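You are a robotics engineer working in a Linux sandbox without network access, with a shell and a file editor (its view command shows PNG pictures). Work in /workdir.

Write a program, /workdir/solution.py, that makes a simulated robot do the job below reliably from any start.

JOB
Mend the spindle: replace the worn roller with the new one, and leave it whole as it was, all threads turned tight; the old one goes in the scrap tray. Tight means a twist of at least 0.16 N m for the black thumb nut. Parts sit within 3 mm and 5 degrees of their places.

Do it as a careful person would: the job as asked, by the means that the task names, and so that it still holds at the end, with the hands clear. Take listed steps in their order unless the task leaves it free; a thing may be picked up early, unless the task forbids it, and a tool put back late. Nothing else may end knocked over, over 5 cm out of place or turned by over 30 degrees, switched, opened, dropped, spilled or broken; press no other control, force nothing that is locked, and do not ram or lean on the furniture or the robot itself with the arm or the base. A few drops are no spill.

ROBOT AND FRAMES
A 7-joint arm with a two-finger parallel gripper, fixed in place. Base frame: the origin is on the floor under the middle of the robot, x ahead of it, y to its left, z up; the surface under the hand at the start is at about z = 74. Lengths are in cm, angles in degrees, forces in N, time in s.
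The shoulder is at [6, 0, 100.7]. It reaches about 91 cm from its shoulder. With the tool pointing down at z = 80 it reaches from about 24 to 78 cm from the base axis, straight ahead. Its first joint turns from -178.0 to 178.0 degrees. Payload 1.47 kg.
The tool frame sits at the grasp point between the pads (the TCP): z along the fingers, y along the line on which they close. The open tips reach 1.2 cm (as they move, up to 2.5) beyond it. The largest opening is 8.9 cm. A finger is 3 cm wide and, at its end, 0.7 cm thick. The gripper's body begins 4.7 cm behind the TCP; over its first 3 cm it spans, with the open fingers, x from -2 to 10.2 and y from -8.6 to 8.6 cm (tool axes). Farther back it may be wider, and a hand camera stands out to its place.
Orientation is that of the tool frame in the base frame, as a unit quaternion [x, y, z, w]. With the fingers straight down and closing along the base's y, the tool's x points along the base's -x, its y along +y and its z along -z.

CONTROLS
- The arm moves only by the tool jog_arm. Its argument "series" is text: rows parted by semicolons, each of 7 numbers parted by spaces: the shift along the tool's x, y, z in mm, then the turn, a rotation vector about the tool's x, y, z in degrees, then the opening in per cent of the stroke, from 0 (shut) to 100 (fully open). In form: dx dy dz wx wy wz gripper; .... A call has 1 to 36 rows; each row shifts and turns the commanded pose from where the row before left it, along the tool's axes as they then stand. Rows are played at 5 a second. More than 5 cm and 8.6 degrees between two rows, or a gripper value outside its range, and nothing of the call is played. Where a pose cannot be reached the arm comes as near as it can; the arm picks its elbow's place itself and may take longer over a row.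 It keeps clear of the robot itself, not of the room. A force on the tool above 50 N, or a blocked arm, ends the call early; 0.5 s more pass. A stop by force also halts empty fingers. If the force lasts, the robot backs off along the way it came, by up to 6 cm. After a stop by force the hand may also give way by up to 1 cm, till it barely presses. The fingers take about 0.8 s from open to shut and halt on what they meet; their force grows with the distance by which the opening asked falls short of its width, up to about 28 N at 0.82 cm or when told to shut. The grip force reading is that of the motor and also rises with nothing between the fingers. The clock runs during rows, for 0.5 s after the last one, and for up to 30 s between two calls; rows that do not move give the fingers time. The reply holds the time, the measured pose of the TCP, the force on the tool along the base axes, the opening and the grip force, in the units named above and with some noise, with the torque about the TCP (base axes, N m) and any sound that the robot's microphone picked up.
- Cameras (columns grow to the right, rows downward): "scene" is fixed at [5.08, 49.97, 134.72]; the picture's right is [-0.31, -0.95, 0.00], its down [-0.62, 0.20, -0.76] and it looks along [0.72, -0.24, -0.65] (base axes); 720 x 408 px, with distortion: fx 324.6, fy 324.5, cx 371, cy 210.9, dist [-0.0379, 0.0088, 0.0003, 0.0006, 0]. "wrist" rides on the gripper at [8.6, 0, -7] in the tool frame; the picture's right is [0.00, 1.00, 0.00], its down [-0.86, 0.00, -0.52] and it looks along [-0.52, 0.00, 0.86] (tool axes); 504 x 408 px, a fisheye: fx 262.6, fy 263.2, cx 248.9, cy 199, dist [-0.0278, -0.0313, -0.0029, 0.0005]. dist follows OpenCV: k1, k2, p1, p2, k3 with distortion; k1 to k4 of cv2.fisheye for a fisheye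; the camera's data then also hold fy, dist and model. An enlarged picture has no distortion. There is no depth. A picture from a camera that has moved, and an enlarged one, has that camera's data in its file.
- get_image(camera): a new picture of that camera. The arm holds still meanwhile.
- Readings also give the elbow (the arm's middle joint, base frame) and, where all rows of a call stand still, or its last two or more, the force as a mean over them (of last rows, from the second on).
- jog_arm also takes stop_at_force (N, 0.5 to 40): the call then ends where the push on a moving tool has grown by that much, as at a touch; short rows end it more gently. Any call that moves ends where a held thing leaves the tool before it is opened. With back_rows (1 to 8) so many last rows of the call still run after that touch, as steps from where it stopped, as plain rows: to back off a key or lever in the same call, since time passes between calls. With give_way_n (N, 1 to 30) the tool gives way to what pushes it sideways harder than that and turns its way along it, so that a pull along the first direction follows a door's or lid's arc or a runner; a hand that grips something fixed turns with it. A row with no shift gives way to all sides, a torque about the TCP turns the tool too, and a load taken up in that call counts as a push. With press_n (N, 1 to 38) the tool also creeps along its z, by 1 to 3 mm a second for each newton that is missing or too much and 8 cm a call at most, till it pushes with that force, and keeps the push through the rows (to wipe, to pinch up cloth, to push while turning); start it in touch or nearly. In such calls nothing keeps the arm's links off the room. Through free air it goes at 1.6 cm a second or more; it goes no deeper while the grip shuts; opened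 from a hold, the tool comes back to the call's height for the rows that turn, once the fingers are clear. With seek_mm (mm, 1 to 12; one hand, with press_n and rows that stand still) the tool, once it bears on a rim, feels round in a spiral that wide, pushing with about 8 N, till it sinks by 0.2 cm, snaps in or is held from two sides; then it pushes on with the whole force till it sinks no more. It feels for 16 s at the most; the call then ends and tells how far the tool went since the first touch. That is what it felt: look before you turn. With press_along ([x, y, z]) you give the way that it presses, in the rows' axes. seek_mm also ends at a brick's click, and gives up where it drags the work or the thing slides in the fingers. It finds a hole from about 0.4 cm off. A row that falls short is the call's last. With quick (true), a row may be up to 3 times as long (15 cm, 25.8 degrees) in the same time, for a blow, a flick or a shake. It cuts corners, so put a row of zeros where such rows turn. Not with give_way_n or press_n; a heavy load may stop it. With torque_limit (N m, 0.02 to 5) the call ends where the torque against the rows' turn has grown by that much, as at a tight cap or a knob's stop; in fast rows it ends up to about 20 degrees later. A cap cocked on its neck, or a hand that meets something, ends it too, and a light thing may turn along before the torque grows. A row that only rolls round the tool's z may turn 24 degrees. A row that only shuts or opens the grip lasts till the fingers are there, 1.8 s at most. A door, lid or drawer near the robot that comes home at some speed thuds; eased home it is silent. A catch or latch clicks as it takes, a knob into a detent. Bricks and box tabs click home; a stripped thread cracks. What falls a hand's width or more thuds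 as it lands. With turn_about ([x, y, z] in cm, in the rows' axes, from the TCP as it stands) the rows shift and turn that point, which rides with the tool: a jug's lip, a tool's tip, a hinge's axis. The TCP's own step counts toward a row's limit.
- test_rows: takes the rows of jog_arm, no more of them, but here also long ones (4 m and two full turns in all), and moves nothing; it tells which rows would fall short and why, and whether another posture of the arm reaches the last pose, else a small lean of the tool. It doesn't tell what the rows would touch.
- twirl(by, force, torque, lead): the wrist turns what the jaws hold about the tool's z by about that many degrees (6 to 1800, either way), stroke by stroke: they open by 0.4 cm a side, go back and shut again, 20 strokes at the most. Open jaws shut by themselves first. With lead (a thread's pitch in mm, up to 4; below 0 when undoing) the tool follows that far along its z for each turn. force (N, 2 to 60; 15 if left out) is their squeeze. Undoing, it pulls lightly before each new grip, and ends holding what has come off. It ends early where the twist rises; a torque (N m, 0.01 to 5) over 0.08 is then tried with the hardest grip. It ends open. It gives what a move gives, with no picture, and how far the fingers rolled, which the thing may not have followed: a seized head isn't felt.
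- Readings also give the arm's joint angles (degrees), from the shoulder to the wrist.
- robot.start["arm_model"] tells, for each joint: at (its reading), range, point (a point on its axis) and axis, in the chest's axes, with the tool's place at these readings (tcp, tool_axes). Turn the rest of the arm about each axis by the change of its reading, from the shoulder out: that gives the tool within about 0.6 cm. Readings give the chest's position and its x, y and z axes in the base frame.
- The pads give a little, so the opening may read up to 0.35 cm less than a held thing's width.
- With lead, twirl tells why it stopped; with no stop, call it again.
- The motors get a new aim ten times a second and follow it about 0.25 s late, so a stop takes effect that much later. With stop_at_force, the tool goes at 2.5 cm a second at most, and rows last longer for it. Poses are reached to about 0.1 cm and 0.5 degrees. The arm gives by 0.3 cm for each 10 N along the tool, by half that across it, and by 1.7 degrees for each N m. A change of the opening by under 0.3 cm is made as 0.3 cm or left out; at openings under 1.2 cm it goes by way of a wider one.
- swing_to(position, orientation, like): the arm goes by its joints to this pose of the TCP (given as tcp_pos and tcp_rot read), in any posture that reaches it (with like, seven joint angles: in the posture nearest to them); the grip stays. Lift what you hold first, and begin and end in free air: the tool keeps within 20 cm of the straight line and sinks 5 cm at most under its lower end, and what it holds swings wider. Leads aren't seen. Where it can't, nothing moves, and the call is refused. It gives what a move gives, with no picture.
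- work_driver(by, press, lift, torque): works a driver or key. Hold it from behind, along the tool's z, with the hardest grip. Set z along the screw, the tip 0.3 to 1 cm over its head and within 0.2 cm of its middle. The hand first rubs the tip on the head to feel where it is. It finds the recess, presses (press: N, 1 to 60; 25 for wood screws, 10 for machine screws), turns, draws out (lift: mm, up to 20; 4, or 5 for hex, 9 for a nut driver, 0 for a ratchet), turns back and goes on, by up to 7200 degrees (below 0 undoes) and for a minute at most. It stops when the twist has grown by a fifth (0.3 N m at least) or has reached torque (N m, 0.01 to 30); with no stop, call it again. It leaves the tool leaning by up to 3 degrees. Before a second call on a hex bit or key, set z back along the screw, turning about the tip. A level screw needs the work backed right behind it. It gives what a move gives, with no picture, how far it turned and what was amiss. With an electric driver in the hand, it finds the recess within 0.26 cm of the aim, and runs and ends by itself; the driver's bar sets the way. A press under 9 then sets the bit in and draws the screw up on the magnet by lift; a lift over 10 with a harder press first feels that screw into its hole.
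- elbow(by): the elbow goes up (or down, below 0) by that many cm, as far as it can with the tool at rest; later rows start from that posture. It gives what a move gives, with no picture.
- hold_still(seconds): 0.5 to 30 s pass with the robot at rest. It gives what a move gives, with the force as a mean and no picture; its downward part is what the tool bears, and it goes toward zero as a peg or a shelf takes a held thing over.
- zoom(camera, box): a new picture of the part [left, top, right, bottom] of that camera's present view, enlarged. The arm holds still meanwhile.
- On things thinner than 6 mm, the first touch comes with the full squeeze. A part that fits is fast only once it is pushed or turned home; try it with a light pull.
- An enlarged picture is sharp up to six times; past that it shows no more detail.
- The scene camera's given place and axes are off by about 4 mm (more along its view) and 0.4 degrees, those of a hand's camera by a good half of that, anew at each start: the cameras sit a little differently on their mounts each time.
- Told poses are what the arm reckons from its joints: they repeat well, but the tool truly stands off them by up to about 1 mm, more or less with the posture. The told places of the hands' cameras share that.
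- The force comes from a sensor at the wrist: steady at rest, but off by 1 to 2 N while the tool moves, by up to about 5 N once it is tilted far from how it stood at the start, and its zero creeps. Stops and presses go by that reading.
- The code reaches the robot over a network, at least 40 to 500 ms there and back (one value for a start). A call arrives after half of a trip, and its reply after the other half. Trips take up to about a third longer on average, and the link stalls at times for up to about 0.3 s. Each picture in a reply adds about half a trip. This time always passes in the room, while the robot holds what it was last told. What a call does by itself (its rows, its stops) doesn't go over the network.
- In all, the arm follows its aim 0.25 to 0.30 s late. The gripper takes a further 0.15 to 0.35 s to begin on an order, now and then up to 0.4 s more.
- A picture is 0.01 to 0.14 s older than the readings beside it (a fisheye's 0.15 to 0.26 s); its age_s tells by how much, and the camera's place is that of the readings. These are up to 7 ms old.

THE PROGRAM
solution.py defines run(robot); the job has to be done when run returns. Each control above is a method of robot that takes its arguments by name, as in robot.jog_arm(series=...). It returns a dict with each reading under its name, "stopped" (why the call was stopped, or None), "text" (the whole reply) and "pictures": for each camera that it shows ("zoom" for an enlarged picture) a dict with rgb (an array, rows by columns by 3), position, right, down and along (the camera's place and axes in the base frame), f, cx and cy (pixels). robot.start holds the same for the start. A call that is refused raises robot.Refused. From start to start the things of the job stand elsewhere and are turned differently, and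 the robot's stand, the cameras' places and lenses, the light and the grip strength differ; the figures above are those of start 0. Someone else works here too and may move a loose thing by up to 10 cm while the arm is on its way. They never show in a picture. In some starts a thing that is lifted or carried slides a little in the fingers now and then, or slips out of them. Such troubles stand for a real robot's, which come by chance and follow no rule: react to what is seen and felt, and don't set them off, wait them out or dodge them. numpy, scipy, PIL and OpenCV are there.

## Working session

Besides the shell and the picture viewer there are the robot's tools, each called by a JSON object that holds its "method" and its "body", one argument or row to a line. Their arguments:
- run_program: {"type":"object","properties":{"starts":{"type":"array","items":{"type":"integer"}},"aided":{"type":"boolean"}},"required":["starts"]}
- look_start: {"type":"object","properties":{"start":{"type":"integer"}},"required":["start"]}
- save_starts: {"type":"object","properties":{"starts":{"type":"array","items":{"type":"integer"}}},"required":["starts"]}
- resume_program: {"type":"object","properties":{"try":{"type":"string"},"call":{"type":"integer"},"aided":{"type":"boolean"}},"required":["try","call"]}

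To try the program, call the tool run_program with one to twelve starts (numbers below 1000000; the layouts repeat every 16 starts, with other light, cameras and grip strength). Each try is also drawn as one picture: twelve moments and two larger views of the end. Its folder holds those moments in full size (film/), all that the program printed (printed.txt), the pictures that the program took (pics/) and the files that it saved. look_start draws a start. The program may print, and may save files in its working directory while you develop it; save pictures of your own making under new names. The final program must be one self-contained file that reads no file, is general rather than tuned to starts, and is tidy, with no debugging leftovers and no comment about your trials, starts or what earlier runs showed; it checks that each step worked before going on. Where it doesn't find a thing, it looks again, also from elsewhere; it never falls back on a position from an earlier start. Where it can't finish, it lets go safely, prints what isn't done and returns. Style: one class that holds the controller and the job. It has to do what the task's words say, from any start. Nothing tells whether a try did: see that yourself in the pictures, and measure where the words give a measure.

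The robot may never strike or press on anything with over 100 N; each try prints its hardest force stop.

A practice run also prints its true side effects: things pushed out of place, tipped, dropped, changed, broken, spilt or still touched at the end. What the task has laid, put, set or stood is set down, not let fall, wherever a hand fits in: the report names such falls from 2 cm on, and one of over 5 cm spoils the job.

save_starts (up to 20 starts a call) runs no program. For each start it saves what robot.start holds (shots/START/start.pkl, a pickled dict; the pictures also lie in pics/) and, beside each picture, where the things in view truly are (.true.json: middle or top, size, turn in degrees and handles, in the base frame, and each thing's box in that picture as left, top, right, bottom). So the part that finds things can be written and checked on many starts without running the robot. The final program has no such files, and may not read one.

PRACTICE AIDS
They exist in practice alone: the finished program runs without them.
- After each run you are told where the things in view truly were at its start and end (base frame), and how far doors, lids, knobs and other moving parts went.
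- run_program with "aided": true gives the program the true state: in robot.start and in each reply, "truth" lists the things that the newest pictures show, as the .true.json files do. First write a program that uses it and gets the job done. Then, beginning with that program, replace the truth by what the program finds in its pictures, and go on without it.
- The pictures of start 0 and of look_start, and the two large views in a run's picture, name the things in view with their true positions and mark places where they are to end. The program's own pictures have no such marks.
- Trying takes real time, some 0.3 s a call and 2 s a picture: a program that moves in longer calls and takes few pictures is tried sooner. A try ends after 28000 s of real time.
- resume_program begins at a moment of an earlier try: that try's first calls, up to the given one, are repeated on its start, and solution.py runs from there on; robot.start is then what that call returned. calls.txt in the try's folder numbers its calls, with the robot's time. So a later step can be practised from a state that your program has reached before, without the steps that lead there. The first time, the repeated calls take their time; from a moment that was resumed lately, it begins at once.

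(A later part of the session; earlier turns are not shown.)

```bash
cd /workdir && ls && cat mk.sh && wc -l dev/head.py dev/mid.py dev/job.py dev/dbg.py && cat dev/head.py
```

```text
__pycache__
dev
mk.sh
mont.py
pics
runs
shots
solution.py
start0
sum.py
#!/bin/sh
cd /workdir && cat dev/head.py dev/mid.py dev/job.py ${1:-dev/dbg.py} > solution.py && python3 -m py_compile solution.py
  209 dev/head.py
  113 dev/mid.py
  892 dev/job.py
   68 dev/dbg.py
 1282 total
"""Mends the feed spindle: takes it apart, swaps the roller and builds it up again.

Lengths are in cm and angles in degrees. A hand pose is a TCP position with a heading (the
side that the camera is on) and a tilt (the fingers lean toward the heading, camera on top).
"""
import itertools
from collections import namedtuple

import cv2
import numpy as np
from scipy import ndimage, optimize
from scipy.spatial import cKDTree
from scipy.spatial.transform import Rotation

# seat: height of the underside over the bench when assembled; rings: radii of the round edges on
# a face; band: radius at which a face shows its colour; tilt: how the hand holds it on the rod;
# teeth, root: how many teeth the rim has, and the radius between them.
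Part = namedtuple("Part", "name radius height seat rings band colour tilt teeth root", defaults=(0, 0, 0))
NUT = Part("thumb nut", 1.5, 1.4, 11.95, (0.43,), 0.9, "black", teeth=20, root=1.4)
GEAR = Part("drive gear", 1.8, 1.2, 10.7, (0.43,), 1.1, "white", teeth=24, root=1.6)
COLLAR = Part("collar", 1.25, 1.2, 9.5, (0.43,), 0.85, "orange")
BEARING = Part("ball bearing", 1.1, 1.1, 8.4, (0.91, 0.63, 0.43), 0.77, "red")
SLEEVE = Part("brass sleeve", 0.8, 1.8, 6.6, (0.43,), 0.62, "brass")
WHEEL = Part("guide wheel", 2.0, 1.0, 5.6, (0.43,), 1.3, "green")
WORN = Part("worn roller", 1.5, 2.8, 2.8, (0.8, 0.43), 1.15, "brown", tilt=30)
NEW = WORN._replace(name="new roller", colour="blue")
SPACERS = (WHEEL, SLEEVE, BEARING, COLLAR, GEAR)

Sighting = namedtuple("Sighting", "centre axis edges colour")

BENCH = 74.0
ROD_TOP = 12.6
STACK_TOP = NUT.seat + NUT.height
PITCH_MM = 1.25
STROKE = 8.89
UP = np.array([0.0, 0.0, 1.0])
CAMERA_AT = np.array([8.6, 0.0, -7.0])
CAMERA_AXES = np.array([[0.0, -0.856, -0.517], [1.0, 0.0, 0.0], [0.0, -0.517, 0.856]])
CELL = 0.5
MAP_HALF = 45.0
PLATE_TOP = 0.6
TRAY_FLOOR = 0.4
TRAY_RIM = 2.5
LEAFLET_SLOPE = 2.2
TIGHT = 0.25
LOWEST_TILT = -25
TRIES = 8
# Where the bench is surveyed from: back from the spindle, sideways, tilt.
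NEAR_STATIONS = ((15, -10, 15), (14, 0, 32), (15, 10, 15))
FAR_STATIONS = ((18, -22, 30), (17, 0, 0), (8, 0, 30), (18, 22, 30))


def unit(v):
    return v / (np.linalg.norm(v) + 1e-12)


def ramp(v, low, high):
    return np.clip((v - low) / (high - low), 0, 1)


def wrap(angle):
    return (angle + 180) % 360 - 180


def level(heading):
    return np.array([np.cos(np.radians(heading)), np.sin(np.radians(heading)), 0.0])


def ring(radius, z, count):
    return np.array([radius * level(a) + z * UP for a in np.arange(count) * 360 / count])


def turn(rotvec_degrees):
    return Rotation.from_rotvec(rotvec_degrees, degrees=True).as_matrix()


def rotvec(matrix):
    return Rotation.from_matrix(matrix).as_rotvec(degrees=True)


def attitude(heading, tilt=0.0):
    x = level(heading)
    return np.column_stack([x, np.cross(-UP, x), -UP]) @ turn([0, tilt, 0])


def tip_depth(gap):
    """How far the finger tips reach beyond the TCP at an opening."""
    return np.interp(gap, [0, 1.6, 2.2, 3, 4, 5.3, 8.9], [2.47, 2.55, 2.55, 2.5, 2.42, 2.25, 1.23])


def project(view, points):
    d = points - view["position"]
    x, y, z = d @ view["right"], d @ view["down"], d @ view["along"]
    r = np.hypot(x, y) + 1e-9
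    if view.get("model") == "fisheye":
        t = np.arctan2(r, z)
        scale = np.where(t < 1.1, t * np.polyval([*view["dist"][::-1], 1], t * t), 9.0) / r
    else:
        z = np.maximum(z, 1e-3)
        k = view.get("dist", (0, 0))
        rr = np.minimum((r / z) ** 2, 4.0)
        scale = (1 + k[0] * rr + k[1] * rr * rr) / z
    return np.stack([view["cx"] + view["f"] * x * scale,
                     view["cy"] + view.get("fy", view["f"]) * y * scale], -1)


def sample(image, pixels):
    """Bilinear look-up at pixels of any shape (..., n, 2); zero outside the image."""
    flat = np.clip(pixels, -9, 9999).astype(np.float32).reshape(-1, pixels.shape[-2], 2)
    out = [cv2.remap(image, flat[i:i + 30000], None, cv2.INTER_LINEAR) for i in range(0, len(flat), 30000)]
    return np.concatenate(out).reshape(pixels.shape[:-1] + image.shape[2:])


def log_image(view):
    return np.log(view["rgb"].astype(np.float32) + 8)


def gradient_tensor(image, blur):
    """Products of the colour gradients, scaled so that a step edge gives its height."""
    smooth = cv2.GaussianBlur(image, (0, 0), blur)
    gx, gy = (cv2.Sobel(smooth, cv2.CV_32F, *order, scale=blur * 0.31) for order in ((1, 0), (0, 1)))
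    return np.dstack([(gx * gx).mean(2), (gx * gy).mean(2), (gy * gy).mean(2)])


def outline(part, axis, eye):
    """Points, tangents and weights of a part's edges, about its centre, for an eye at that offset.

    Each column of the weights is for one way in which the part's teeth may stand.
    """
    axis = axis if axis @ eye >= 0 else -axis
    across = eye - axis * (axis @ eye) + 1e-6
    u, half = unit(across), axis * part.height / 2
    w = np.cross(axis, u)
    count = 4 * part.teeth or 48
    c, s, _ = ring(1, 0, count).T[..., None]
    radial, tangent = c * u + s * w, c * w - s * u
    plain = np.full((count, 4), 48 / count)
    tips = np.tile(np.eye(4), (part.teeth, 1)) * 36 / part.teeth if part.teeth else plain
    near = ramp(radial @ eye - part.radius, 0, 0.4)[:, None]
    face = ramp(axis @ eye - part.height / 2, 0, 2)
    edges = [(part.radius * radial - half, tangent, tips * near),
             (part.radius * radial + half, tangent, tips * np.maximum(near, face)),
             (part.root * radial + half, tangent, np.roll(tips, 2, 0) * face * bool(part.teeth))]
    edges += [(r * radial + half, tangent, plain * face) for r in part.rings]
    graze = min(part.radius / np.linalg.norm(across), 1)
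    along = np.linspace(-0.8, 0.8, int(8 * part.height))[:, None] * half
    for side in (-1, 1):
        flank = part.radius * (graze * u + side * np.sqrt(1 - graze ** 2) * w)
        edges.append((flank + along, np.tile(axis, (len(along), 1)), np.full((len(along), 4), ramp(graze, 0.8, 0.5))))
    points, tangents, weights = (np.concatenate(column) for column in zip(*edges))
    shown = weights.any(1)
    return points[shown], tangents[shown], weights[shown]


def edge_match(view, tensor, part, centres, axis, soft, jaws):
    """How well the picture's edges follow a part's outline at each of the centres.

    Returns the sum of the evidence for and against, and the mean match from 0 to 1. Edges that
    are pressed into the pads, which close along jaws, are left out.
    """
    middle = centres.mean(0)
    points, tangents, weights = outline(part, axis, view["position"] - middle)
    weights = weights * ramp(part.radius - np.abs(points @ jaws), 0.1, 0.2)[:, None]
    t = project(view, middle + points + 0.01 * tangents) - project(view, middle + points)
    tx, ty = (t / (np.linalg.norm(t, axis=1, keepdims=True) + 1e-9)).T
    j = sample(tensor, project(view, centres[:, None] + points))
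    lengthwise = np.abs(j[..., 0] * tx * tx + 2 * j[..., 1] * tx * ty + j[..., 2] * ty * ty)
    crosswise = np.abs(j[..., 0] + j[..., 2] - lengthwise)
    strength = np.maximum(np.sqrt(crosswise) - np.sqrt(lengthwise), 0)
    match = strength / (strength + soft)
    return ((match - 0.2) @ weights).max(1) / 100, (match @ weights / weights.sum(0)).max(1)


def fit_part(view, part, centre, shifts, span, axes=(UP,), loose=(), swivels=(), jaws=(0, 0, 0)):
    """Finds a part within span of centre along two shifts, with its axis among the given ones.

    The result is then refined along the shifts and the loose directions, and about the swivels.
    Returns the centre, the axis and the edge match.
    """
    image = log_image(view)
    pixels_per_cm = view["f"] / ((centre - view["position"]) @ view["along"])
    step = max(0.06, span / 22)
    coarse = gradient_tensor(image, max(1.0, 0.75 * step * pixels_per_cm))
    ticks = np.arange(-span, span + step / 2, step)
    centres = centre + np.array(list(itertools.product(ticks, ticks))) @ np.array(shifts)
    scores = np.array([edge_match(view, coarse, part, centres, axis, 0.08, jaws)[0] for axis in axes])
    tensors = [(blur, gradient_tensor(image, max(1.0, blur * pixels_per_cm))) for blur in (0.04, 0.016)]
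    directions = np.array([*shifts, *loose])
    count = len(directions)

    def refine(first_centre, first_axis):
        def pose(x):
            swivel = 20 * x[count:] @ np.array(swivels).reshape(-1, 3)
            return first_centre + x[:count] @ directions, turn(swivel) @ first_axis

        def match(x, tensor, soft):
            at, axis = pose(x)
            return np.ravel(edge_match(view, tensor, part, at[None], axis, soft, jaws))

        x = np.zeros(count + len(swivels))
        for blur, tensor in tensors:
            simplex = x + np.vstack([0 * x, 1.5 * blur * np.eye(len(x))])
            x = optimize.minimize(lambda v: -match(v, tensor, 0.15)[0], x, method="Nelder-Mead",
                                  bounds=[(-1.5, 1.5)] * len(x),
                                  options={"initial_simplex": simplex, "xatol": 2e-3, "fatol": 1e-4}).x
        return match(x, tensor, 0.15)[0], *pose(x), match(x, tensor, 0.05)[1]

    fits = [refine(centres[scores[i].argmax()], axes[i]) for i in np.argsort(-scores.max(1))[:3]]
    return max(fits, key=lambda fit: fit[0])[1:]
```

```bash
cd /workdir && cat dev/mid.py
```

```text
def colour_share(colour, tones, bench):
    """How far log colours are of a named colour (0 to 1), with the bench's tone taken as grey."""
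    r, g, b = np.moveaxis(tones - bench, -1, 0)
    red, blue, light = r - g, b - g, (r + g + b) / 3
    grey = ramp(np.hypot(red, blue), 0.45, 0.3)
    return {
        "black": lambda: ramp(light, -0.3, -0.5) * grey,
        "white": lambda: ramp(light, -1.0, -0.7) * grey,
        "green": lambda: ramp(-red, 0.15, 0.3) * ramp(-blue, 0.15, 0.3),
        "blue": lambda: ramp(-red, 0.15, 0.3) * ramp(blue, 0.2, 0.35),
        "red": lambda: ramp(red, 0.3, 0.55) * ramp(-blue / np.maximum(red, 0.1), 0.45, 0.25),
        "orange": lambda: ramp(red, 0.28, 0.4) * ramp(-blue, 0.3, 0.55),
        "brass": lambda: ramp(red, 0.42, 0.3) * ramp(red, -0.1, 0.0) * ramp(-blue, 0.3, 0.5),
        "brown": lambda: ramp(red, 0.12, 0.22) * ramp(-blue, 0.1, 0.2) * ramp(-blue, 0.9, 0.65),
    }[colour]()


def spindle_votes(view, feet):
    """How much the picture looks as if the assembled spindle stood at each of the feet."""
    image = log_image(view)

    def tones(at, points):
        return sample(image, project(view, at[:, None] + points))

    wheel_points = np.vstack([ring(1.5, WHEEL.seat + 0.9, 10), ring(1.8, WHEEL.seat + 0.4, 10)])
    votes = colour_share("green", tones(feet, wheel_points), 0).mean(1)
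    likely = votes > 0.15
    if likely.any():
        around, plate, nut = (tones(feet[likely], points) for points in
                              (ring(8.5, 0, 16), ring(3.3, 0.6, 16), ring(0.8, STACK_TOP - 0.5, 8)))
        light = np.percentile(around.mean(2), 65, axis=1)[:, None]
        tint = np.median(around[..., 2] - around[..., 0], axis=1)[:, None]
        dark_nut = ramp(light - nut.mean(2), 0.4, 0.8) * (nut.min(2) > 1)
        blue_plate = ramp(light - plate.mean(2), 0.1, 0.4) * ramp(plate[..., 2] - plate[..., 0] - tint, 0.05, 0.2)
        votes[likely] *= dark_nut.mean(1) * blue_plate.mean(1)
    return votes * likely


def hand_points(gap):
    """Points on the hand, in the tool frame, at an opening."""
    tip, inner = tip_depth(gap), gap / 2
    boxes = [(-2.6, 2.6, -5.2, 5.2, -8, -4.7), (-3.9, 3.9, -5.2, 5.2, -14, -8), (-4.6, 4.6, -4.6, 4.6, -28, -14),
             (7, 11.5, -1.7, 1.7, -11, -6), (3.5, 9, -0.7, 0.7, -14, -8), (-6.4, -3, -1.8, 1.8, -12.5, -8)]
    for side in (-1, 1):
        boxes += [(-1.5, 1.5, side * inner, side * outer, back, front) for outer, back, front in (
            (inner + 0.8, tip - 1.4, tip), (inner + 1.5, tip - 3.2, tip - 1.4),
            (inner + 3.0, tip - 5.5, tip - 3.2), (5.6 + 0.34 * gap, -8, tip - 5.5))]
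    points = []
    for box in boxes:
        ticks = [np.linspace(a, b, int(abs(b - a) / (0.6 if box[5] > -4 else 1.5)) + 2)
                 for a, b in zip(box[::2], box[1::2])]
        points.append(np.stack(np.meshgrid(*ticks), -1).reshape(-1, 3))
    return np.vstack(points)


def grip_position(part, foot, heading, tilt):
    """The TCP position at which the fingers hold a part standing at foot, clear of its support."""
    crossing = np.array([-0.7 * np.clip(tilt / 15, -1, 1), 0, tip_depth(2 * part.radius)])
    rise = 0.2 + 0.8 * abs(np.sin(np.radians(tilt)))
    return foot + rise * UP - attitude(heading, tilt) @ crossing


def side_grip_position(part, sighting, heading, tilt):
    """The same for a part that leans far or lies on its side, with its axis along the heading."""
    lean, depth = np.radians(tilt), underside(part, sighting.axis[2]) - 0.2
    crossing = np.array([0, 0, -depth])
    if tilt:
        crossing = np.array([depth / (2 * np.sin(lean)) - 1.5, 0, -depth / (2 * np.cos(lean))])
    crossing[2] += tip_depth(2 * part.radius)
    return sighting.centre - 0.15 * part.height * np.sin(lean) * level(heading) - attitude(heading, tilt) @ crossing


def convincing(sighting, edges):
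    return sighting.edges > edges and sighting.colour > 0.25


def stands(sighting):
    return abs(sighting.axis[2]) > 0.93


def upright_tilt(axis):
    """The hand's tilt at which a held part stands upright, for its axis in the tool frame."""
    return (np.degrees(np.arctan2(axis[0], -axis[2])) + 120) % 180 - 120


def underside(part, cosine):
    """How far a part reaches below its centre, with its axis at that cosine to the vertical."""
    return part.height / 2 * abs(cosine) + part.radius * np.sqrt(max(1 - cosine ** 2, 0))


def open_gap(part):
    return 2 * part.radius + 1.4


def largest(mask):
    labels, count = ndimage.label(mask)
    return labels == 1 + np.argmax(np.bincount(labels.ravel(), minlength=2)[1:])


def hull(mask):
    filled = np.zeros(mask.shape, np.uint8)
    if mask.any():
        cv2.fillConvexPoly(filled, cv2.convexHull(np.argwhere(mask)[:, ::-1].astype(np.int32)), 1)
    return filled > 0


def margin(mask):
    """For each map cell, the distance to the nearest cell outside the mask."""
    return CELL * ndimage.distance_transform_edt(mask)
```

```bash
cd /workdir && sed -n 1,480p dev/job.py
```

```text
class SpindleJob:
    """The arm's controller and the repair. A step that goes amiss raises RuntimeError."""

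    def __init__(self, robot):
        self.robot = robot
        self.lens = robot.start["pictures"]["wrist"]
        self.mount = np.zeros(6)
        self.read(robot.start)
        self.aim_at_reading()
        self.opening = min(self.gap, STROKE)
        model = robot.start["arm_model"]
        joints = np.array(model["point"])
        self.shoulder = np.array(robot.start["chest position"]) + joints[0]
        self.arm_length = np.linalg.norm(np.diff(joints[[1, 3, 4]], axis=0), axis=1).sum()
        to_tool = model["tcp"] - joints[5]
        self.hand_length = abs(to_tool @ model["axis"][6])
        self.wrist_offset = np.linalg.norm(np.cross(to_tool, model["axis"][6]))
        self.bench = BENCH
        self.foot = self.bench_tone = self.cells = self.tray = None
        self.views, self.bare, self.heights, self.once_free = [], None, None, False
        self.rod_for_tilt = {}
        self.on_rod = [WORN, *SPACERS, NUT]
        self.laid = {}
        self.lost_at = {}
        self.held = self.held_at = self.held_tilt = None

    # ------------------------------------------------------------------ moving

    def read(self, reply):
        self.tcp = np.array(reply["tcp_pos"], float)
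        self.axes = Rotation.from_quat(reply["tcp_rot"]).as_matrix()
        self.joints = np.array(reply["joint angles"], float)
        self.force = np.array(reply.get("mean force", reply["force"]), float)
        self.twist = reply["torque"][2]
        self.gap = reply["finger_gap"]
        return reply["stopped"]

    def aim_at_reading(self):
        self.aim, self.aim_axes = self.tcp.copy(), self.axes.copy()
        self.at_ease = False

    def bearing(self, point):
        return np.degrees(np.arctan2(point[1] - self.shoulder[1], point[0] - self.shoulder[0]))

    def stance(self):
        """The commanded heading, unwrapped as the wrist is wound, and the commanded tilt."""
        x, y = self.aim_axes[:, 0], self.aim_axes[:, 1]
        wound = self.bearing(self.tcp) - self.joints[6] - self.joints[4] * np.cos(np.radians(self.joints[5]))
        return wound + wrap(np.degrees(np.arctan2(y[0], -y[1])) - wound), np.degrees(np.arcsin(x[2]))

    def play(self, poses, **options):
        """Runs one row for each (position, axes). Returns why the arm stopped early, or None."""
        self.at_ease = False
        for first in range(0, len(poses), 36):
            start, start_axes, rows = self.aim, self.aim_axes, []
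            for position, axes in poses[first:first + 36]:
                rows.append([*(10 * (position - self.aim) @ self.aim_axes), *rotvec(self.aim_axes.T @ axes),
                             100 * self.opening / STROKE])
                self.aim, self.aim_axes = position, axes
            series = "; ".join(" ".join(f"{v:.3f}" for v in row) for row in rows)
            try:
                stopped = self.read(self.robot.jog_arm(series=series, **options))
            except self.robot.Refused:
                self.aim, self.aim_axes = start, start_axes
                raise
            if stopped:
                if "as far along" in stopped and np.allclose(start_axes, self.aim_axes, atol=1e-4):
                    way = unit(self.aim - start)
                    self.aim = start + way * ((self.tcp - start) @ way)
                else:
                    self.aim_at_reading()
                return stopped
        if np.linalg.norm(self.tcp - self.aim) > 0.7:
            self.aim_at_reading()
            return "the arm fell short"
        return None

    def rest(self, rows=3, **options):
        return self.play([(self.aim, self.aim_axes)] * rows, **options)

    def set_gap(self, gap):
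        self.opening = min(gap, STROKE)
        self.rest(1)
        self.rest(2)

    def travel(self, *stances, speed=4.5):
        """Eases through free air to each (position, heading, tilt) in turn, and comes to rest.

        Rows are relative, so half of what the last such move missed by is made good in this one.
        """
        if self.at_ease:
            self.aim = (self.aim + self.tcp) / 2
            self.aim_axes = self.aim_axes @ turn(rotvec(self.aim_axes.T @ self.axes) / 2)
        last = np.array([*self.aim, *self.stance()])
        lean = rotvec(attitude(*last[3:]).T @ self.aim_axes)
        poses = []
        for position, heading, tilt in stances:
            goal = np.array([*position, heading, tilt])
            way = goal - last
            size = max(np.linalg.norm(way[:3]) / speed, (np.linalg.norm(way[3:]) + np.linalg.norm(lean)) / 8)
            count = int(1.6 * size) + 1
            for share in (1 - np.cos(np.pi * np.arange(1, count + 1) / count)) / 2:
                at = last + share * way
                poses.append((at[:3], attitude(*at[3:]) @ turn((1 - share) * lean)))
            last, lean = goal, 0 * lean
        stopped = self.play(poses + poses[-1:] * 3)
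        self.check_hold()
        if stopped:
            raise RuntimeError(f"a move ended early ({stopped})")
        self.at_ease = True

    def safe_above(self, position):
        return np.array([*position[:2], max(position[2], self.bench + 18)])

    def rise(self):
        if self.aim[2] < self.bench + 17.5:
            self.travel((self.safe_above(self.aim), *self.stance()), speed=3)

    def fly(self, position, heading, tilt, gap=STROKE):
        """Goes up to the height that clears the spindle, across and down; an empty hand opens to gap."""
        self.rise()
        if not self.held:
            self.opening = gap
        self.travel((self.safe_above(position), heading, tilt), (position, heading, tilt), speed=3 if self.held else 4.5)

    def creep(self, *legs, force=4.0):
        """Moves straight up or down through (height, step) legs. Tells whether it met something."""
        heights = [self.aim[2]]
        for height, step in legs:
            count = int(np.ceil(abs(height - heights[-1]) / step))
            heights += list(np.linspace(heights[-1], height, count + 1)[1:])
        poses = [(np.array([*self.aim[:2], z]), self.aim_axes) for z in heights[1:] + heights[-1:]]
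        stopped = self.play(poses, stop_at_force=force)
        self.check_hold()
        return stopped is not None

    def swing(self, position, heading, tilt):
        axes = attitude(heading, tilt)
        self.read(self.robot.swing_to(position=position.tolist(), orientation=Rotation.from_matrix(axes).as_quat().tolist(),
                                      like=[float(self.bearing(position)), 10, 0, 90, 0, 60, 0]))
        self.aim, self.aim_axes = position, axes
        self.rest()

    def reaches(self, position, axes, spare=1.0):
        z = axes[:, 2]
        flange = position - self.hand_length * z
        back = self.shoulder - flange
        wrist = flange + self.wrist_offset * unit(back - z * (back @ z))
        return np.linalg.norm(wrist - self.shoulder) < self.arm_length - spare and np.hypot(*position[:2]) > 33

    # ------------------------------------------------------------------ holding

    def check_hold(self):
        part = self.held
        if part and abs(self.gap - 2 * part.radius + 0.05) > 0.4:
            self.lost_at[part] = self.held_foot()
            self.let_go()
            raise RuntimeError(f"the {part.name} is not in the fingers")

    def take_hold(self, part, centre, tilt):
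        """Shuts on a part; tilt is the hand's tilt at which the part will stand upright."""
        self.set_gap(0)
        self.laid.pop(part, None)
        self.held, self.held_tilt = part, tilt
        self.held_at = (centre - self.tcp) @ self.axes * [1, 0, 1]
        self.check_hold()

    def let_go(self):
        part, self.held = self.held, None
        self.set_gap(open_gap(part))

    def held_foot(self):
        return self.tcp + self.axes @ self.held_at - self.held.height / 2 * UP

    def carry_pose(self, foot, heading):
        """The pose that stands the held part at foot, as nearly upright as the camera allows."""
        tilt = max(self.held_tilt, LOWEST_TILT)
        centre = foot + underside(self.held, np.cos(np.radians(tilt - self.held_tilt))) * UP
        return centre - attitude(heading, tilt) @ self.held_at, heading, tilt

    def sits_well(self):
        """Whether the held part can go down the rod with the hand clear of it; the nut must turn true."""
        if self.held == NUT:
            return abs(self.held_tilt) < 3 and abs(self.held_at[0]) < 0.2
        lowest, highest = {NEW: (26, 45), WORN: (-10, 45)}.get(self.held, (-10, 16))
        return lowest < self.held_tilt < highest

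    def look_in_hand(self):
        """Finds where the held part now sits in the fingers."""
        part = self.held
        x, y, z = self.axes.T
        centre = self.tcp + self.axes @ self.held_at
        view = self.close_view(centre, np.hypot(part.radius, part.height / 2) + 1.2)
        axes = [self.axes @ attitude(0, self.held_tilt + angle)[2] for angle in range(-30, 31, 5)]
        seen = self.sight(view, part, centre, [x, z], 1.2, axes=axes, loose=[y], swivels=[y], jaws=y)
        if seen.edges < 0.4:
            self.rest(1)
            return self.check_hold()
        moved = (seen.centre - self.tcp) @ self.axes - self.held_at
        ray = unit(CAMERA_AT - self.held_at)
        if abs(np.cross(moved, ray)[1]) < 0.07 and abs(moved @ ray) < 0.25:
            moved -= ray * (moved @ ray)  # unmoved in the picture: the depth known so far is the better one
        self.held_at = self.held_at + moved
        tilt = upright_tilt(seen.axis @ self.axes)
        if abs(tilt - self.held_tilt) > (1.2 if part.height > 1.5 else 3):
            self.held_tilt = tilt

    # ------------------------------------------------------------------ seeing

    def remount(self, view):
        """A wrist picture with the camera's measured offset from its given place applied."""
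        axes = np.column_stack([view["right"], view["down"], view["along"]])
        right, down, along = (axes @ turn(self.mount[3:])).T
        return {**view, "position": view["position"] + axes @ self.mount[:3], "right": right, "down": down, "along": along}

    def wide_view(self):
        """A wrist picture, with masks of what it shows past the hand and of the bare bench."""
        view = self.remount(self.robot.get_image(camera="wrist")["pictures"]["wrist"])
        image = log_image(view)
        if self.bench_tone is None:
            return view
        tones = cv2.GaussianBlur(image, (0, 0), 1.2) - self.bench_tone
        tensor = gradient_tensor(image, 1.5)
        rows, columns = np.indices(image.shape[:2])
        tips = project(view, self.tcp + self.axes @ [2.2, 0, tip_depth(self.gap)])
        shown = (np.hypot(columns - view["cx"], rows - view["cy"]) < 0.93 * view["f"]) & (rows < tips[1])
        tint = np.hypot(tones[..., 0] - tones[..., 1], tones[..., 2] - tones[..., 1])
        bare = largest(shown & (tint < 0.08) & (tones.mean(2) > -1) & (tensor[..., 0] + tensor[..., 2] < 0.09 ** 2))
        bare = ndimage.binary_dilation(bare, iterations=5, mask=shown & (tint < 0.12) & (tones.mean(2) > -0.9))
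        paper = shown & ~bare & (tint < 0.12) & (tones.mean(2) > 0.05)
        red = shown & (tones[..., 0] - tones[..., 1] > 0.45) & (tones[..., 2] - tones[..., 1] > -0.25)
        return {**view, "masks": np.dstack([shown, bare, paper, red]).astype(np.float32)}

    def close_view(self, centre, radius):
        """An enlarged wrist picture of a ball about centre."""
        right, down, along = (self.axes @ CAMERA_AXES).T
        view = self.remount({**self.lens, "position": self.tcp + self.axes @ CAMERA_AT,
                             "right": right, "down": down, "along": along})
        height, width = view["rgb"].shape[:2]
        half = np.clip(view["f"] * radius / np.linalg.norm(centre - view["position"]), 42, 130)
        u, v = np.clip(project(view, centre), half, [width - half, height - half])
        box = [int(u - half), int(v - half), int(u + half), int(v + half)]
        return self.remount(self.robot.zoom(camera="wrist", box=box)["pictures"]["zoom"])

    def sight(self, view, part, centre, shifts, span, **freedom):
        """Fits a part to a picture, and tells how well its edges and its colour agree."""
        centre, axis, edges = fit_part(view, part, centre, shifts, span, **freedom)
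        eye = unit(view["position"] - centre)
        face = axis if axis @ eye > 0 else -axis
        u = unit(np.cross(face, eye))
        c, s, _ = ring(1, 0, 24).T[..., None]
        patches = np.array([face * part.height / 2 + part.band * (c * u + s * np.cross(face, u)),
                            part.radius * (np.cross(u, face) + 0.4 * c * u) + 0.3 * part.height * s * face])
        tones = sample(log_image(view), project(view, centre + patches[[face @ eye > 0.4, face @ eye < 0.92]]))
        return Sighting(centre, axis, edges, colour_share(part.colour, tones, self.bench_tone).mean(1).max())

    def sight_upright(self, part, centre, span):
        """Looks for a part that stands with its middle within span of centre."""
        view = self.close_view(centre, np.hypot(part.radius, part.height / 2) + span + 0.3)
        return self.sight(view, part, centre, np.eye(3)[:2], span, loose=[unit(centre - view["position"])])

    def sight_loose(self, part, centre, span):
        """The sighting of a part that stands, leans or lies within span of centre, or None."""
        view = self.close_view(centre, np.hypot(part.radius, part.height / 2) + span + 0.3)
        flat, loose = np.eye(3)[:2], [unit(centre - view["position"])]
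        on_tip = centre[2] > self.bench + ROD_TOP - 2
        floor = min(centre[2] - min(part.height / 2, part.radius), self.bench + PLATE_TOP)
        standing, lying = (centre if on_tip else np.array([*centre[:2], floor + above])
                           for above in (part.height / 2, part.radius))
        seen = self.sight(view, part, standing, flat, span, loose=loose)
        if seen.edges < 0.72:
            leaning = [turn(lean * level(a)) @ UP for lean in ((18, 38, 58) if on_tip else (18,))
                       for a in np.linspace(0, 360, 4 + lean // 4, endpoint=False)]
            others = [self.sight(view, part, standing, flat, span, axes=leaning, loose=loose, swivels=flat),
                      self.sight(view, part, lying, flat, span, axes=ring(1, 0, 24)[:12], loose=loose, swivels=[UP])]
            other = max(others, key=lambda s: s.edges * (s.colour > 0.25))
            if other.edges > seen.edges + 0.06:
                seen = other
        floor = seen.centre[2] - underside(part, seen.axis[2]) - self.bench
        supported = on_tip or -0.6 < floor < 1.6
        return seen if supported and convincing(seen, 0.55 if seen.axis[2] > 0.99 else 0.63) else None

    def sight_on_rod(self, part, slack=0.5):
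        """The sighting of a part on the rod, within slack of its seat, or None."""
        centre = self.foot + (part.seat + part.height / 2) * UP
        seen = self.sight_upright(part, centre, 0.8 if part == NUT else 0.4)
        return seen if convincing(seen, 0.35) and np.linalg.norm(seen.centre - centre) < slack else None

    # ------------------------------------------------------------------ the spindle's place

    def find_spindle(self):
        """Finds the spindle roughly, then checks it from above; looks round where that fails."""
        ticks = np.arange(-90, 90, 0.5)
        feet = np.stack([*np.meshgrid(ticks, ticks), np.full((len(ticks),) * 2, self.bench)], -1).reshape(-1, 3)
        distance = np.hypot(feet[:, 0], feet[:, 1])
        feet = feet[(distance > 30) & (distance < 88) & (feet[:, 0] > -10)]
        views = list(self.robot.start["pictures"].values())
        for heading in (0, 35, -35, 70, -70, None):
            votes = sum(spindle_votes(view, feet) for view in views)
            if votes.max() > 0.15:
                self.foot = feet[votes.argmax()]
                self.swing(self.lookout(15, 0), self.bearing(self.foot), 15)
                near = feet[np.linalg.norm(feet - self.foot, axis=1) < 6]
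                view = self.wide_view()
                votes = spindle_votes(view, near)
                if votes.max() > 0.06:
                    self.foot = np.average(near, 0, np.maximum(votes - 0.8 * votes.max(), 0))
                    around = np.vstack([ring(radius, 0, 60) for radius in (7.5, 9, 11)])
                    self.bench_tone = np.median(sample(log_image(view), project(view, self.foot + around)), 0)
                    return
                feet = feet[np.linalg.norm(feet - self.foot, axis=1) > 3]
            if heading is not None:
                self.swing(self.shoulder + 34 * level(heading) + 10 * UP, heading, 35)
                views = [self.wide_view(), self.robot.get_image(camera="scene")["pictures"]["scene"]]
        raise RuntimeError("the spindle was not found")

    def lookout(self, back, sideways):
        heading = self.bearing(self.foot)
        return self.foot - back * level(heading) + sideways * level(heading + 90) + 31 * UP

    def measure_spindle(self):
        """Feels the spindle's height, then finds its axis and the wrist camera's true place."""
        heading = self.bearing(self.foot)
        self.fly(self.foot + 18.5 * UP, heading, 0)
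        seen = self.sight_upright(NUT, self.foot + (NUT.seat + NUT.height / 2) * UP, 1.8)
        if not convincing(seen, 0.45):
            raise RuntimeError("the thumb nut was not seen on the spindle")
        self.foot = np.array([*seen.centre[:2], self.bench])
        sightings = []
        for roll in (-80, 80, 0):
            self.travel((self.foot + 18 * UP, heading + roll, 0))
            sightings.append(self.nut_in_camera())
        top = self.fit_mount(sightings, self.bench + NUT.seat + NUT.height / 2, 1.0)
        self.foot = np.array([*top[:2], self.bench])
        self.bench = self.feel_top(top[2] + NUT.height / 2 + 1.0) - STACK_TOP
        self.foot = np.array([*top[:2], self.bench])
        self.set_gap(STROKE)
        self.travel((self.foot + 15 * UP, heading, 0))
        self.rest()
        sightings.append(self.nut_in_camera())
        top = self.fit_mount(sightings, self.bench + NUT.seat + NUT.height / 2, 0.01)
        self.foot = np.array([*top[:2], self.bench])
        ticks = np.arange(-MAP_HALF, MAP_HALF, CELL)
        self.cells = self.foot + np.stack([*np.meshgrid(ticks, ticks), np.zeros((len(ticks),) * 2)], -1)

    def nut_in_camera(self):
        """The camera's given pose, and the nut's centre in the camera's own axes."""
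        centre = self.foot + (NUT.seat + NUT.height / 2) * UP
        view = self.close_view(centre, 2.8)
        seen = self.sight(view, NUT, centre, np.eye(3)[:2], 1.0, loose=[unit(centre - view["position"])])
        if seen.edges < 0.4:
            raise RuntimeError("the thumb nut was not seen on the spindle")
        axes = np.column_stack([view["right"], view["down"], view["along"]])
        given = axes @ turn(self.mount[3:]).T
        return view["position"] - given @ self.mount[:3], given, (seen.centre - view["position"]) @ axes

    def fit_mount(self, sightings, height, height_doubt):
        def residuals(x):
            out = [x[:3] / 0.4, x[3:6] / 0.3, [(x[8] - height) / height_doubt]]
            for position, axes, seen in sightings:
                miss = ((x[6:] - position) @ axes - x[:3]) @ turn(x[3:6]) - seen
                depth = miss @ unit(seen)
                out += [(miss - depth * unit(seen)) / 0.01, [depth / 0.06]]
            return np.concatenate(out)

        x = optimize.least_squares(residuals, [*self.mount, *self.foot[:2], height], loss="soft_l1", f_scale=2).x
        self.mount = x[:6]
        return x[6:]

    def feel_top(self, above):
        """The height of the nut's top, felt with shut fingers from a height above it."""
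        self.fly(self.foot + 18.5 * UP, self.bearing(self.foot), 0, gap=0)
        self.rest()
        if not self.creep((above + tip_depth(0), 0.4), (above - 3 + tip_depth(0), 0.1), force=3):
            raise RuntimeError("the top of the spindle was not felt")
        top = self.tcp[2] - tip_depth(0)
        self.travel((self.aim + 2 * UP, *self.stance()))
        return top

    # ------------------------------------------------------------------ the bench

    def distance_from(self, point):
        return np.linalg.norm(self.cells[..., :2] - point[:2], axis=2)

    def on_map(self, views, height):
        """For each map cell at a height: how many views show it, and show it bare, papery or red."""
        return np.moveaxis(sum(sample(v["masks"], project(v, self.cells + height * UP)) > 0.6 for v in views), 2, 0)

    def survey(self, stations=NEAR_STATIONS):
        """Maps the bench: where it is bare, how high the rest is, and where the tray stands."""
        self.views = []
        for back, sideways, tilt in stations:
            position = self.lookout(back, sideways)
            while not self.reaches(position, attitude(self.bearing(self.foot), tilt)) and position[2] > self.bench + 20:
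                position -= UP + level(self.bearing(position))
            self.fly(position, self.bearing(self.foot), tilt)
            self.views.append(self.wide_view())
        self.draw_map()

    def draw_map(self):
        shown, bare, _, red = self.on_map(self.views, 1.0)
        self.bare = bare > 0
        self.heights = 3.0 * ((shown > 0) & ~self.bare & hull(self.bare))
        plate = (self.distance_from(self.foot) < 7.5) & (red == 0)
        self.heights[plate] = np.minimum(self.heights[plate], PLATE_TOP)
        self.heights[margin(red > 0) > 1.6] = TRAY_FLOOR
        _, bare, paper, _ = self.on_map(self.views, 0.0)
        sheets, count = ndimage.label(ndimage.binary_closing(margin((paper > 0) & (bare == 0)) > CELL, iterations=4))
        for label in range(1, count + 1):
            if np.sum(sheets == label) * CELL ** 2 > 40:
                sheet = hull(sheets == label)
                front = self.cells[sheet][self.distance_from(self.foot)[sheet].argmin()]
                rise = 3.5 + LEAFLET_SLOPE * (self.cells[sheet] - front) @ unit(front - self.foot)
                self.heights[sheet] = np.clip(rise, self.heights[sheet], 28)
        self.tray = self.find_tray(self.views)

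    def find_tray(self, views):
        """The middle of the tray's floor, if the views show the whole tray."""
        shown, _, _, red = self.on_map(views, TRAY_RIM)
        tray = largest(2 * red > shown)
        if tray.sum() * CELL ** 2 < 50:
            return None
        middle, size, _ = cv2.minAreaRect(self.cells[tray][:, :2].astype(np.float32))
        whole = 7.5 < min(size) < 11 and 9.5 < max(size) < 13
        return np.array([*middle, self.bench + TRAY_FLOOR]) if whole else None

    def obstacles(self, part, foot):
        """A search tree of points that fill all things but the part at foot and what it rests on."""
        heights = np.where((self.distance_from(foot) < part.radius + 1.1) & (self.heights <= 3), 0, self.heights)
        columns = [(self.foot, 0.5, ROD_TOP), (self.foot, 1.3, WORN.seat)]
        columns += [(self.foot, p.radius, p.seat + p.height) for p in self.on_rod]
        columns += [(at.centre, p.radius, at.centre[2] + underside(p, at.axis[2]) - self.bench)
                    for p, at in self.laid.items() if p != part]
        for at, radius, top in columns:
            heights = np.maximum(heights, top * (self.distance_from(at) < radius + 0.1))
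        levels = np.arange(max(foot[2] - self.bench, 0) + 0.3, 28, 0.6)
        return cKDTree(np.vstack([self.cells[heights > z] + z * UP for z in levels]))

    def roomiest(self, part, foot, poses):
        """Of some hand poses at a part, the reachable one with most room, and that room."""
        tree = self.obstacles(part, foot)
        hand = hand_points(open_gap(part))
        best = (-np.inf, None, -1.0)
        for position, heading, tilt in poses:
            axes = attitude(heading, tilt)
            roll = abs(heading - self.bearing(position))
            if roll < 125 and self.reaches(position, axes) and self.reaches(self.safe_above(position), axes):
                points = position + hand @ axes.T
                room, room_above = (min(tree.query(points + rise * UP, distance_upper_bound=2.5)[0].min(), 2.5)
                                    for rise in (0, 4))
                if room_above > 0.5 and room - roll / 250 > best[0]:
                    best = (room - roll / 250, (position, heading, tilt), room)
        return best[1:]

    def headings(self, point):
        return self.bearing(point) + np.arange(-120, 121, 15)

    def parking_pose(self):
        """A pose that stands the held part on bare bench near the spindle, with room to take it again."""
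        part = self.held
        room = margin(self.bare)
        for other, at in self.laid.items():
            room = np.minimum(room, self.distance_from(at.centre) - other.radius)
        room = np.minimum(room, margin(hull(self.bare)) - 2) - part.radius
        from_spindle = self.distance_from(self.foot)
        outward = self.distance_from(self.shoulder) - np.linalg.norm((self.foot - self.shoulder)[:2])
        cost = from_spindle + 6 * np.maximum(3.2 - room, 0) + np.maximum(outward, 0)
        cost[(room < 1.5) | (from_spindle < 10) | (margin(self.heights <= 3) < 9)] = np.inf
        for _ in range(30):
            if not np.isfinite(cost.min()):
                break
            foot = self.cells.reshape(-1, 3)[cost.argmin()]
            pose, room = self.roomiest(part, foot, [self.carry_pose(foot, h) for h in self.headings(foot)])
            if room > 1.2:
                return foot, pose
            cost[self.distance_from(foot) < 2] = np.inf
        raise RuntimeError(f"there is no room to set the {part.name} down")

    def candidates(self, part):
        """Places in the last survey that have the part's colour, the likeliest first."""
```

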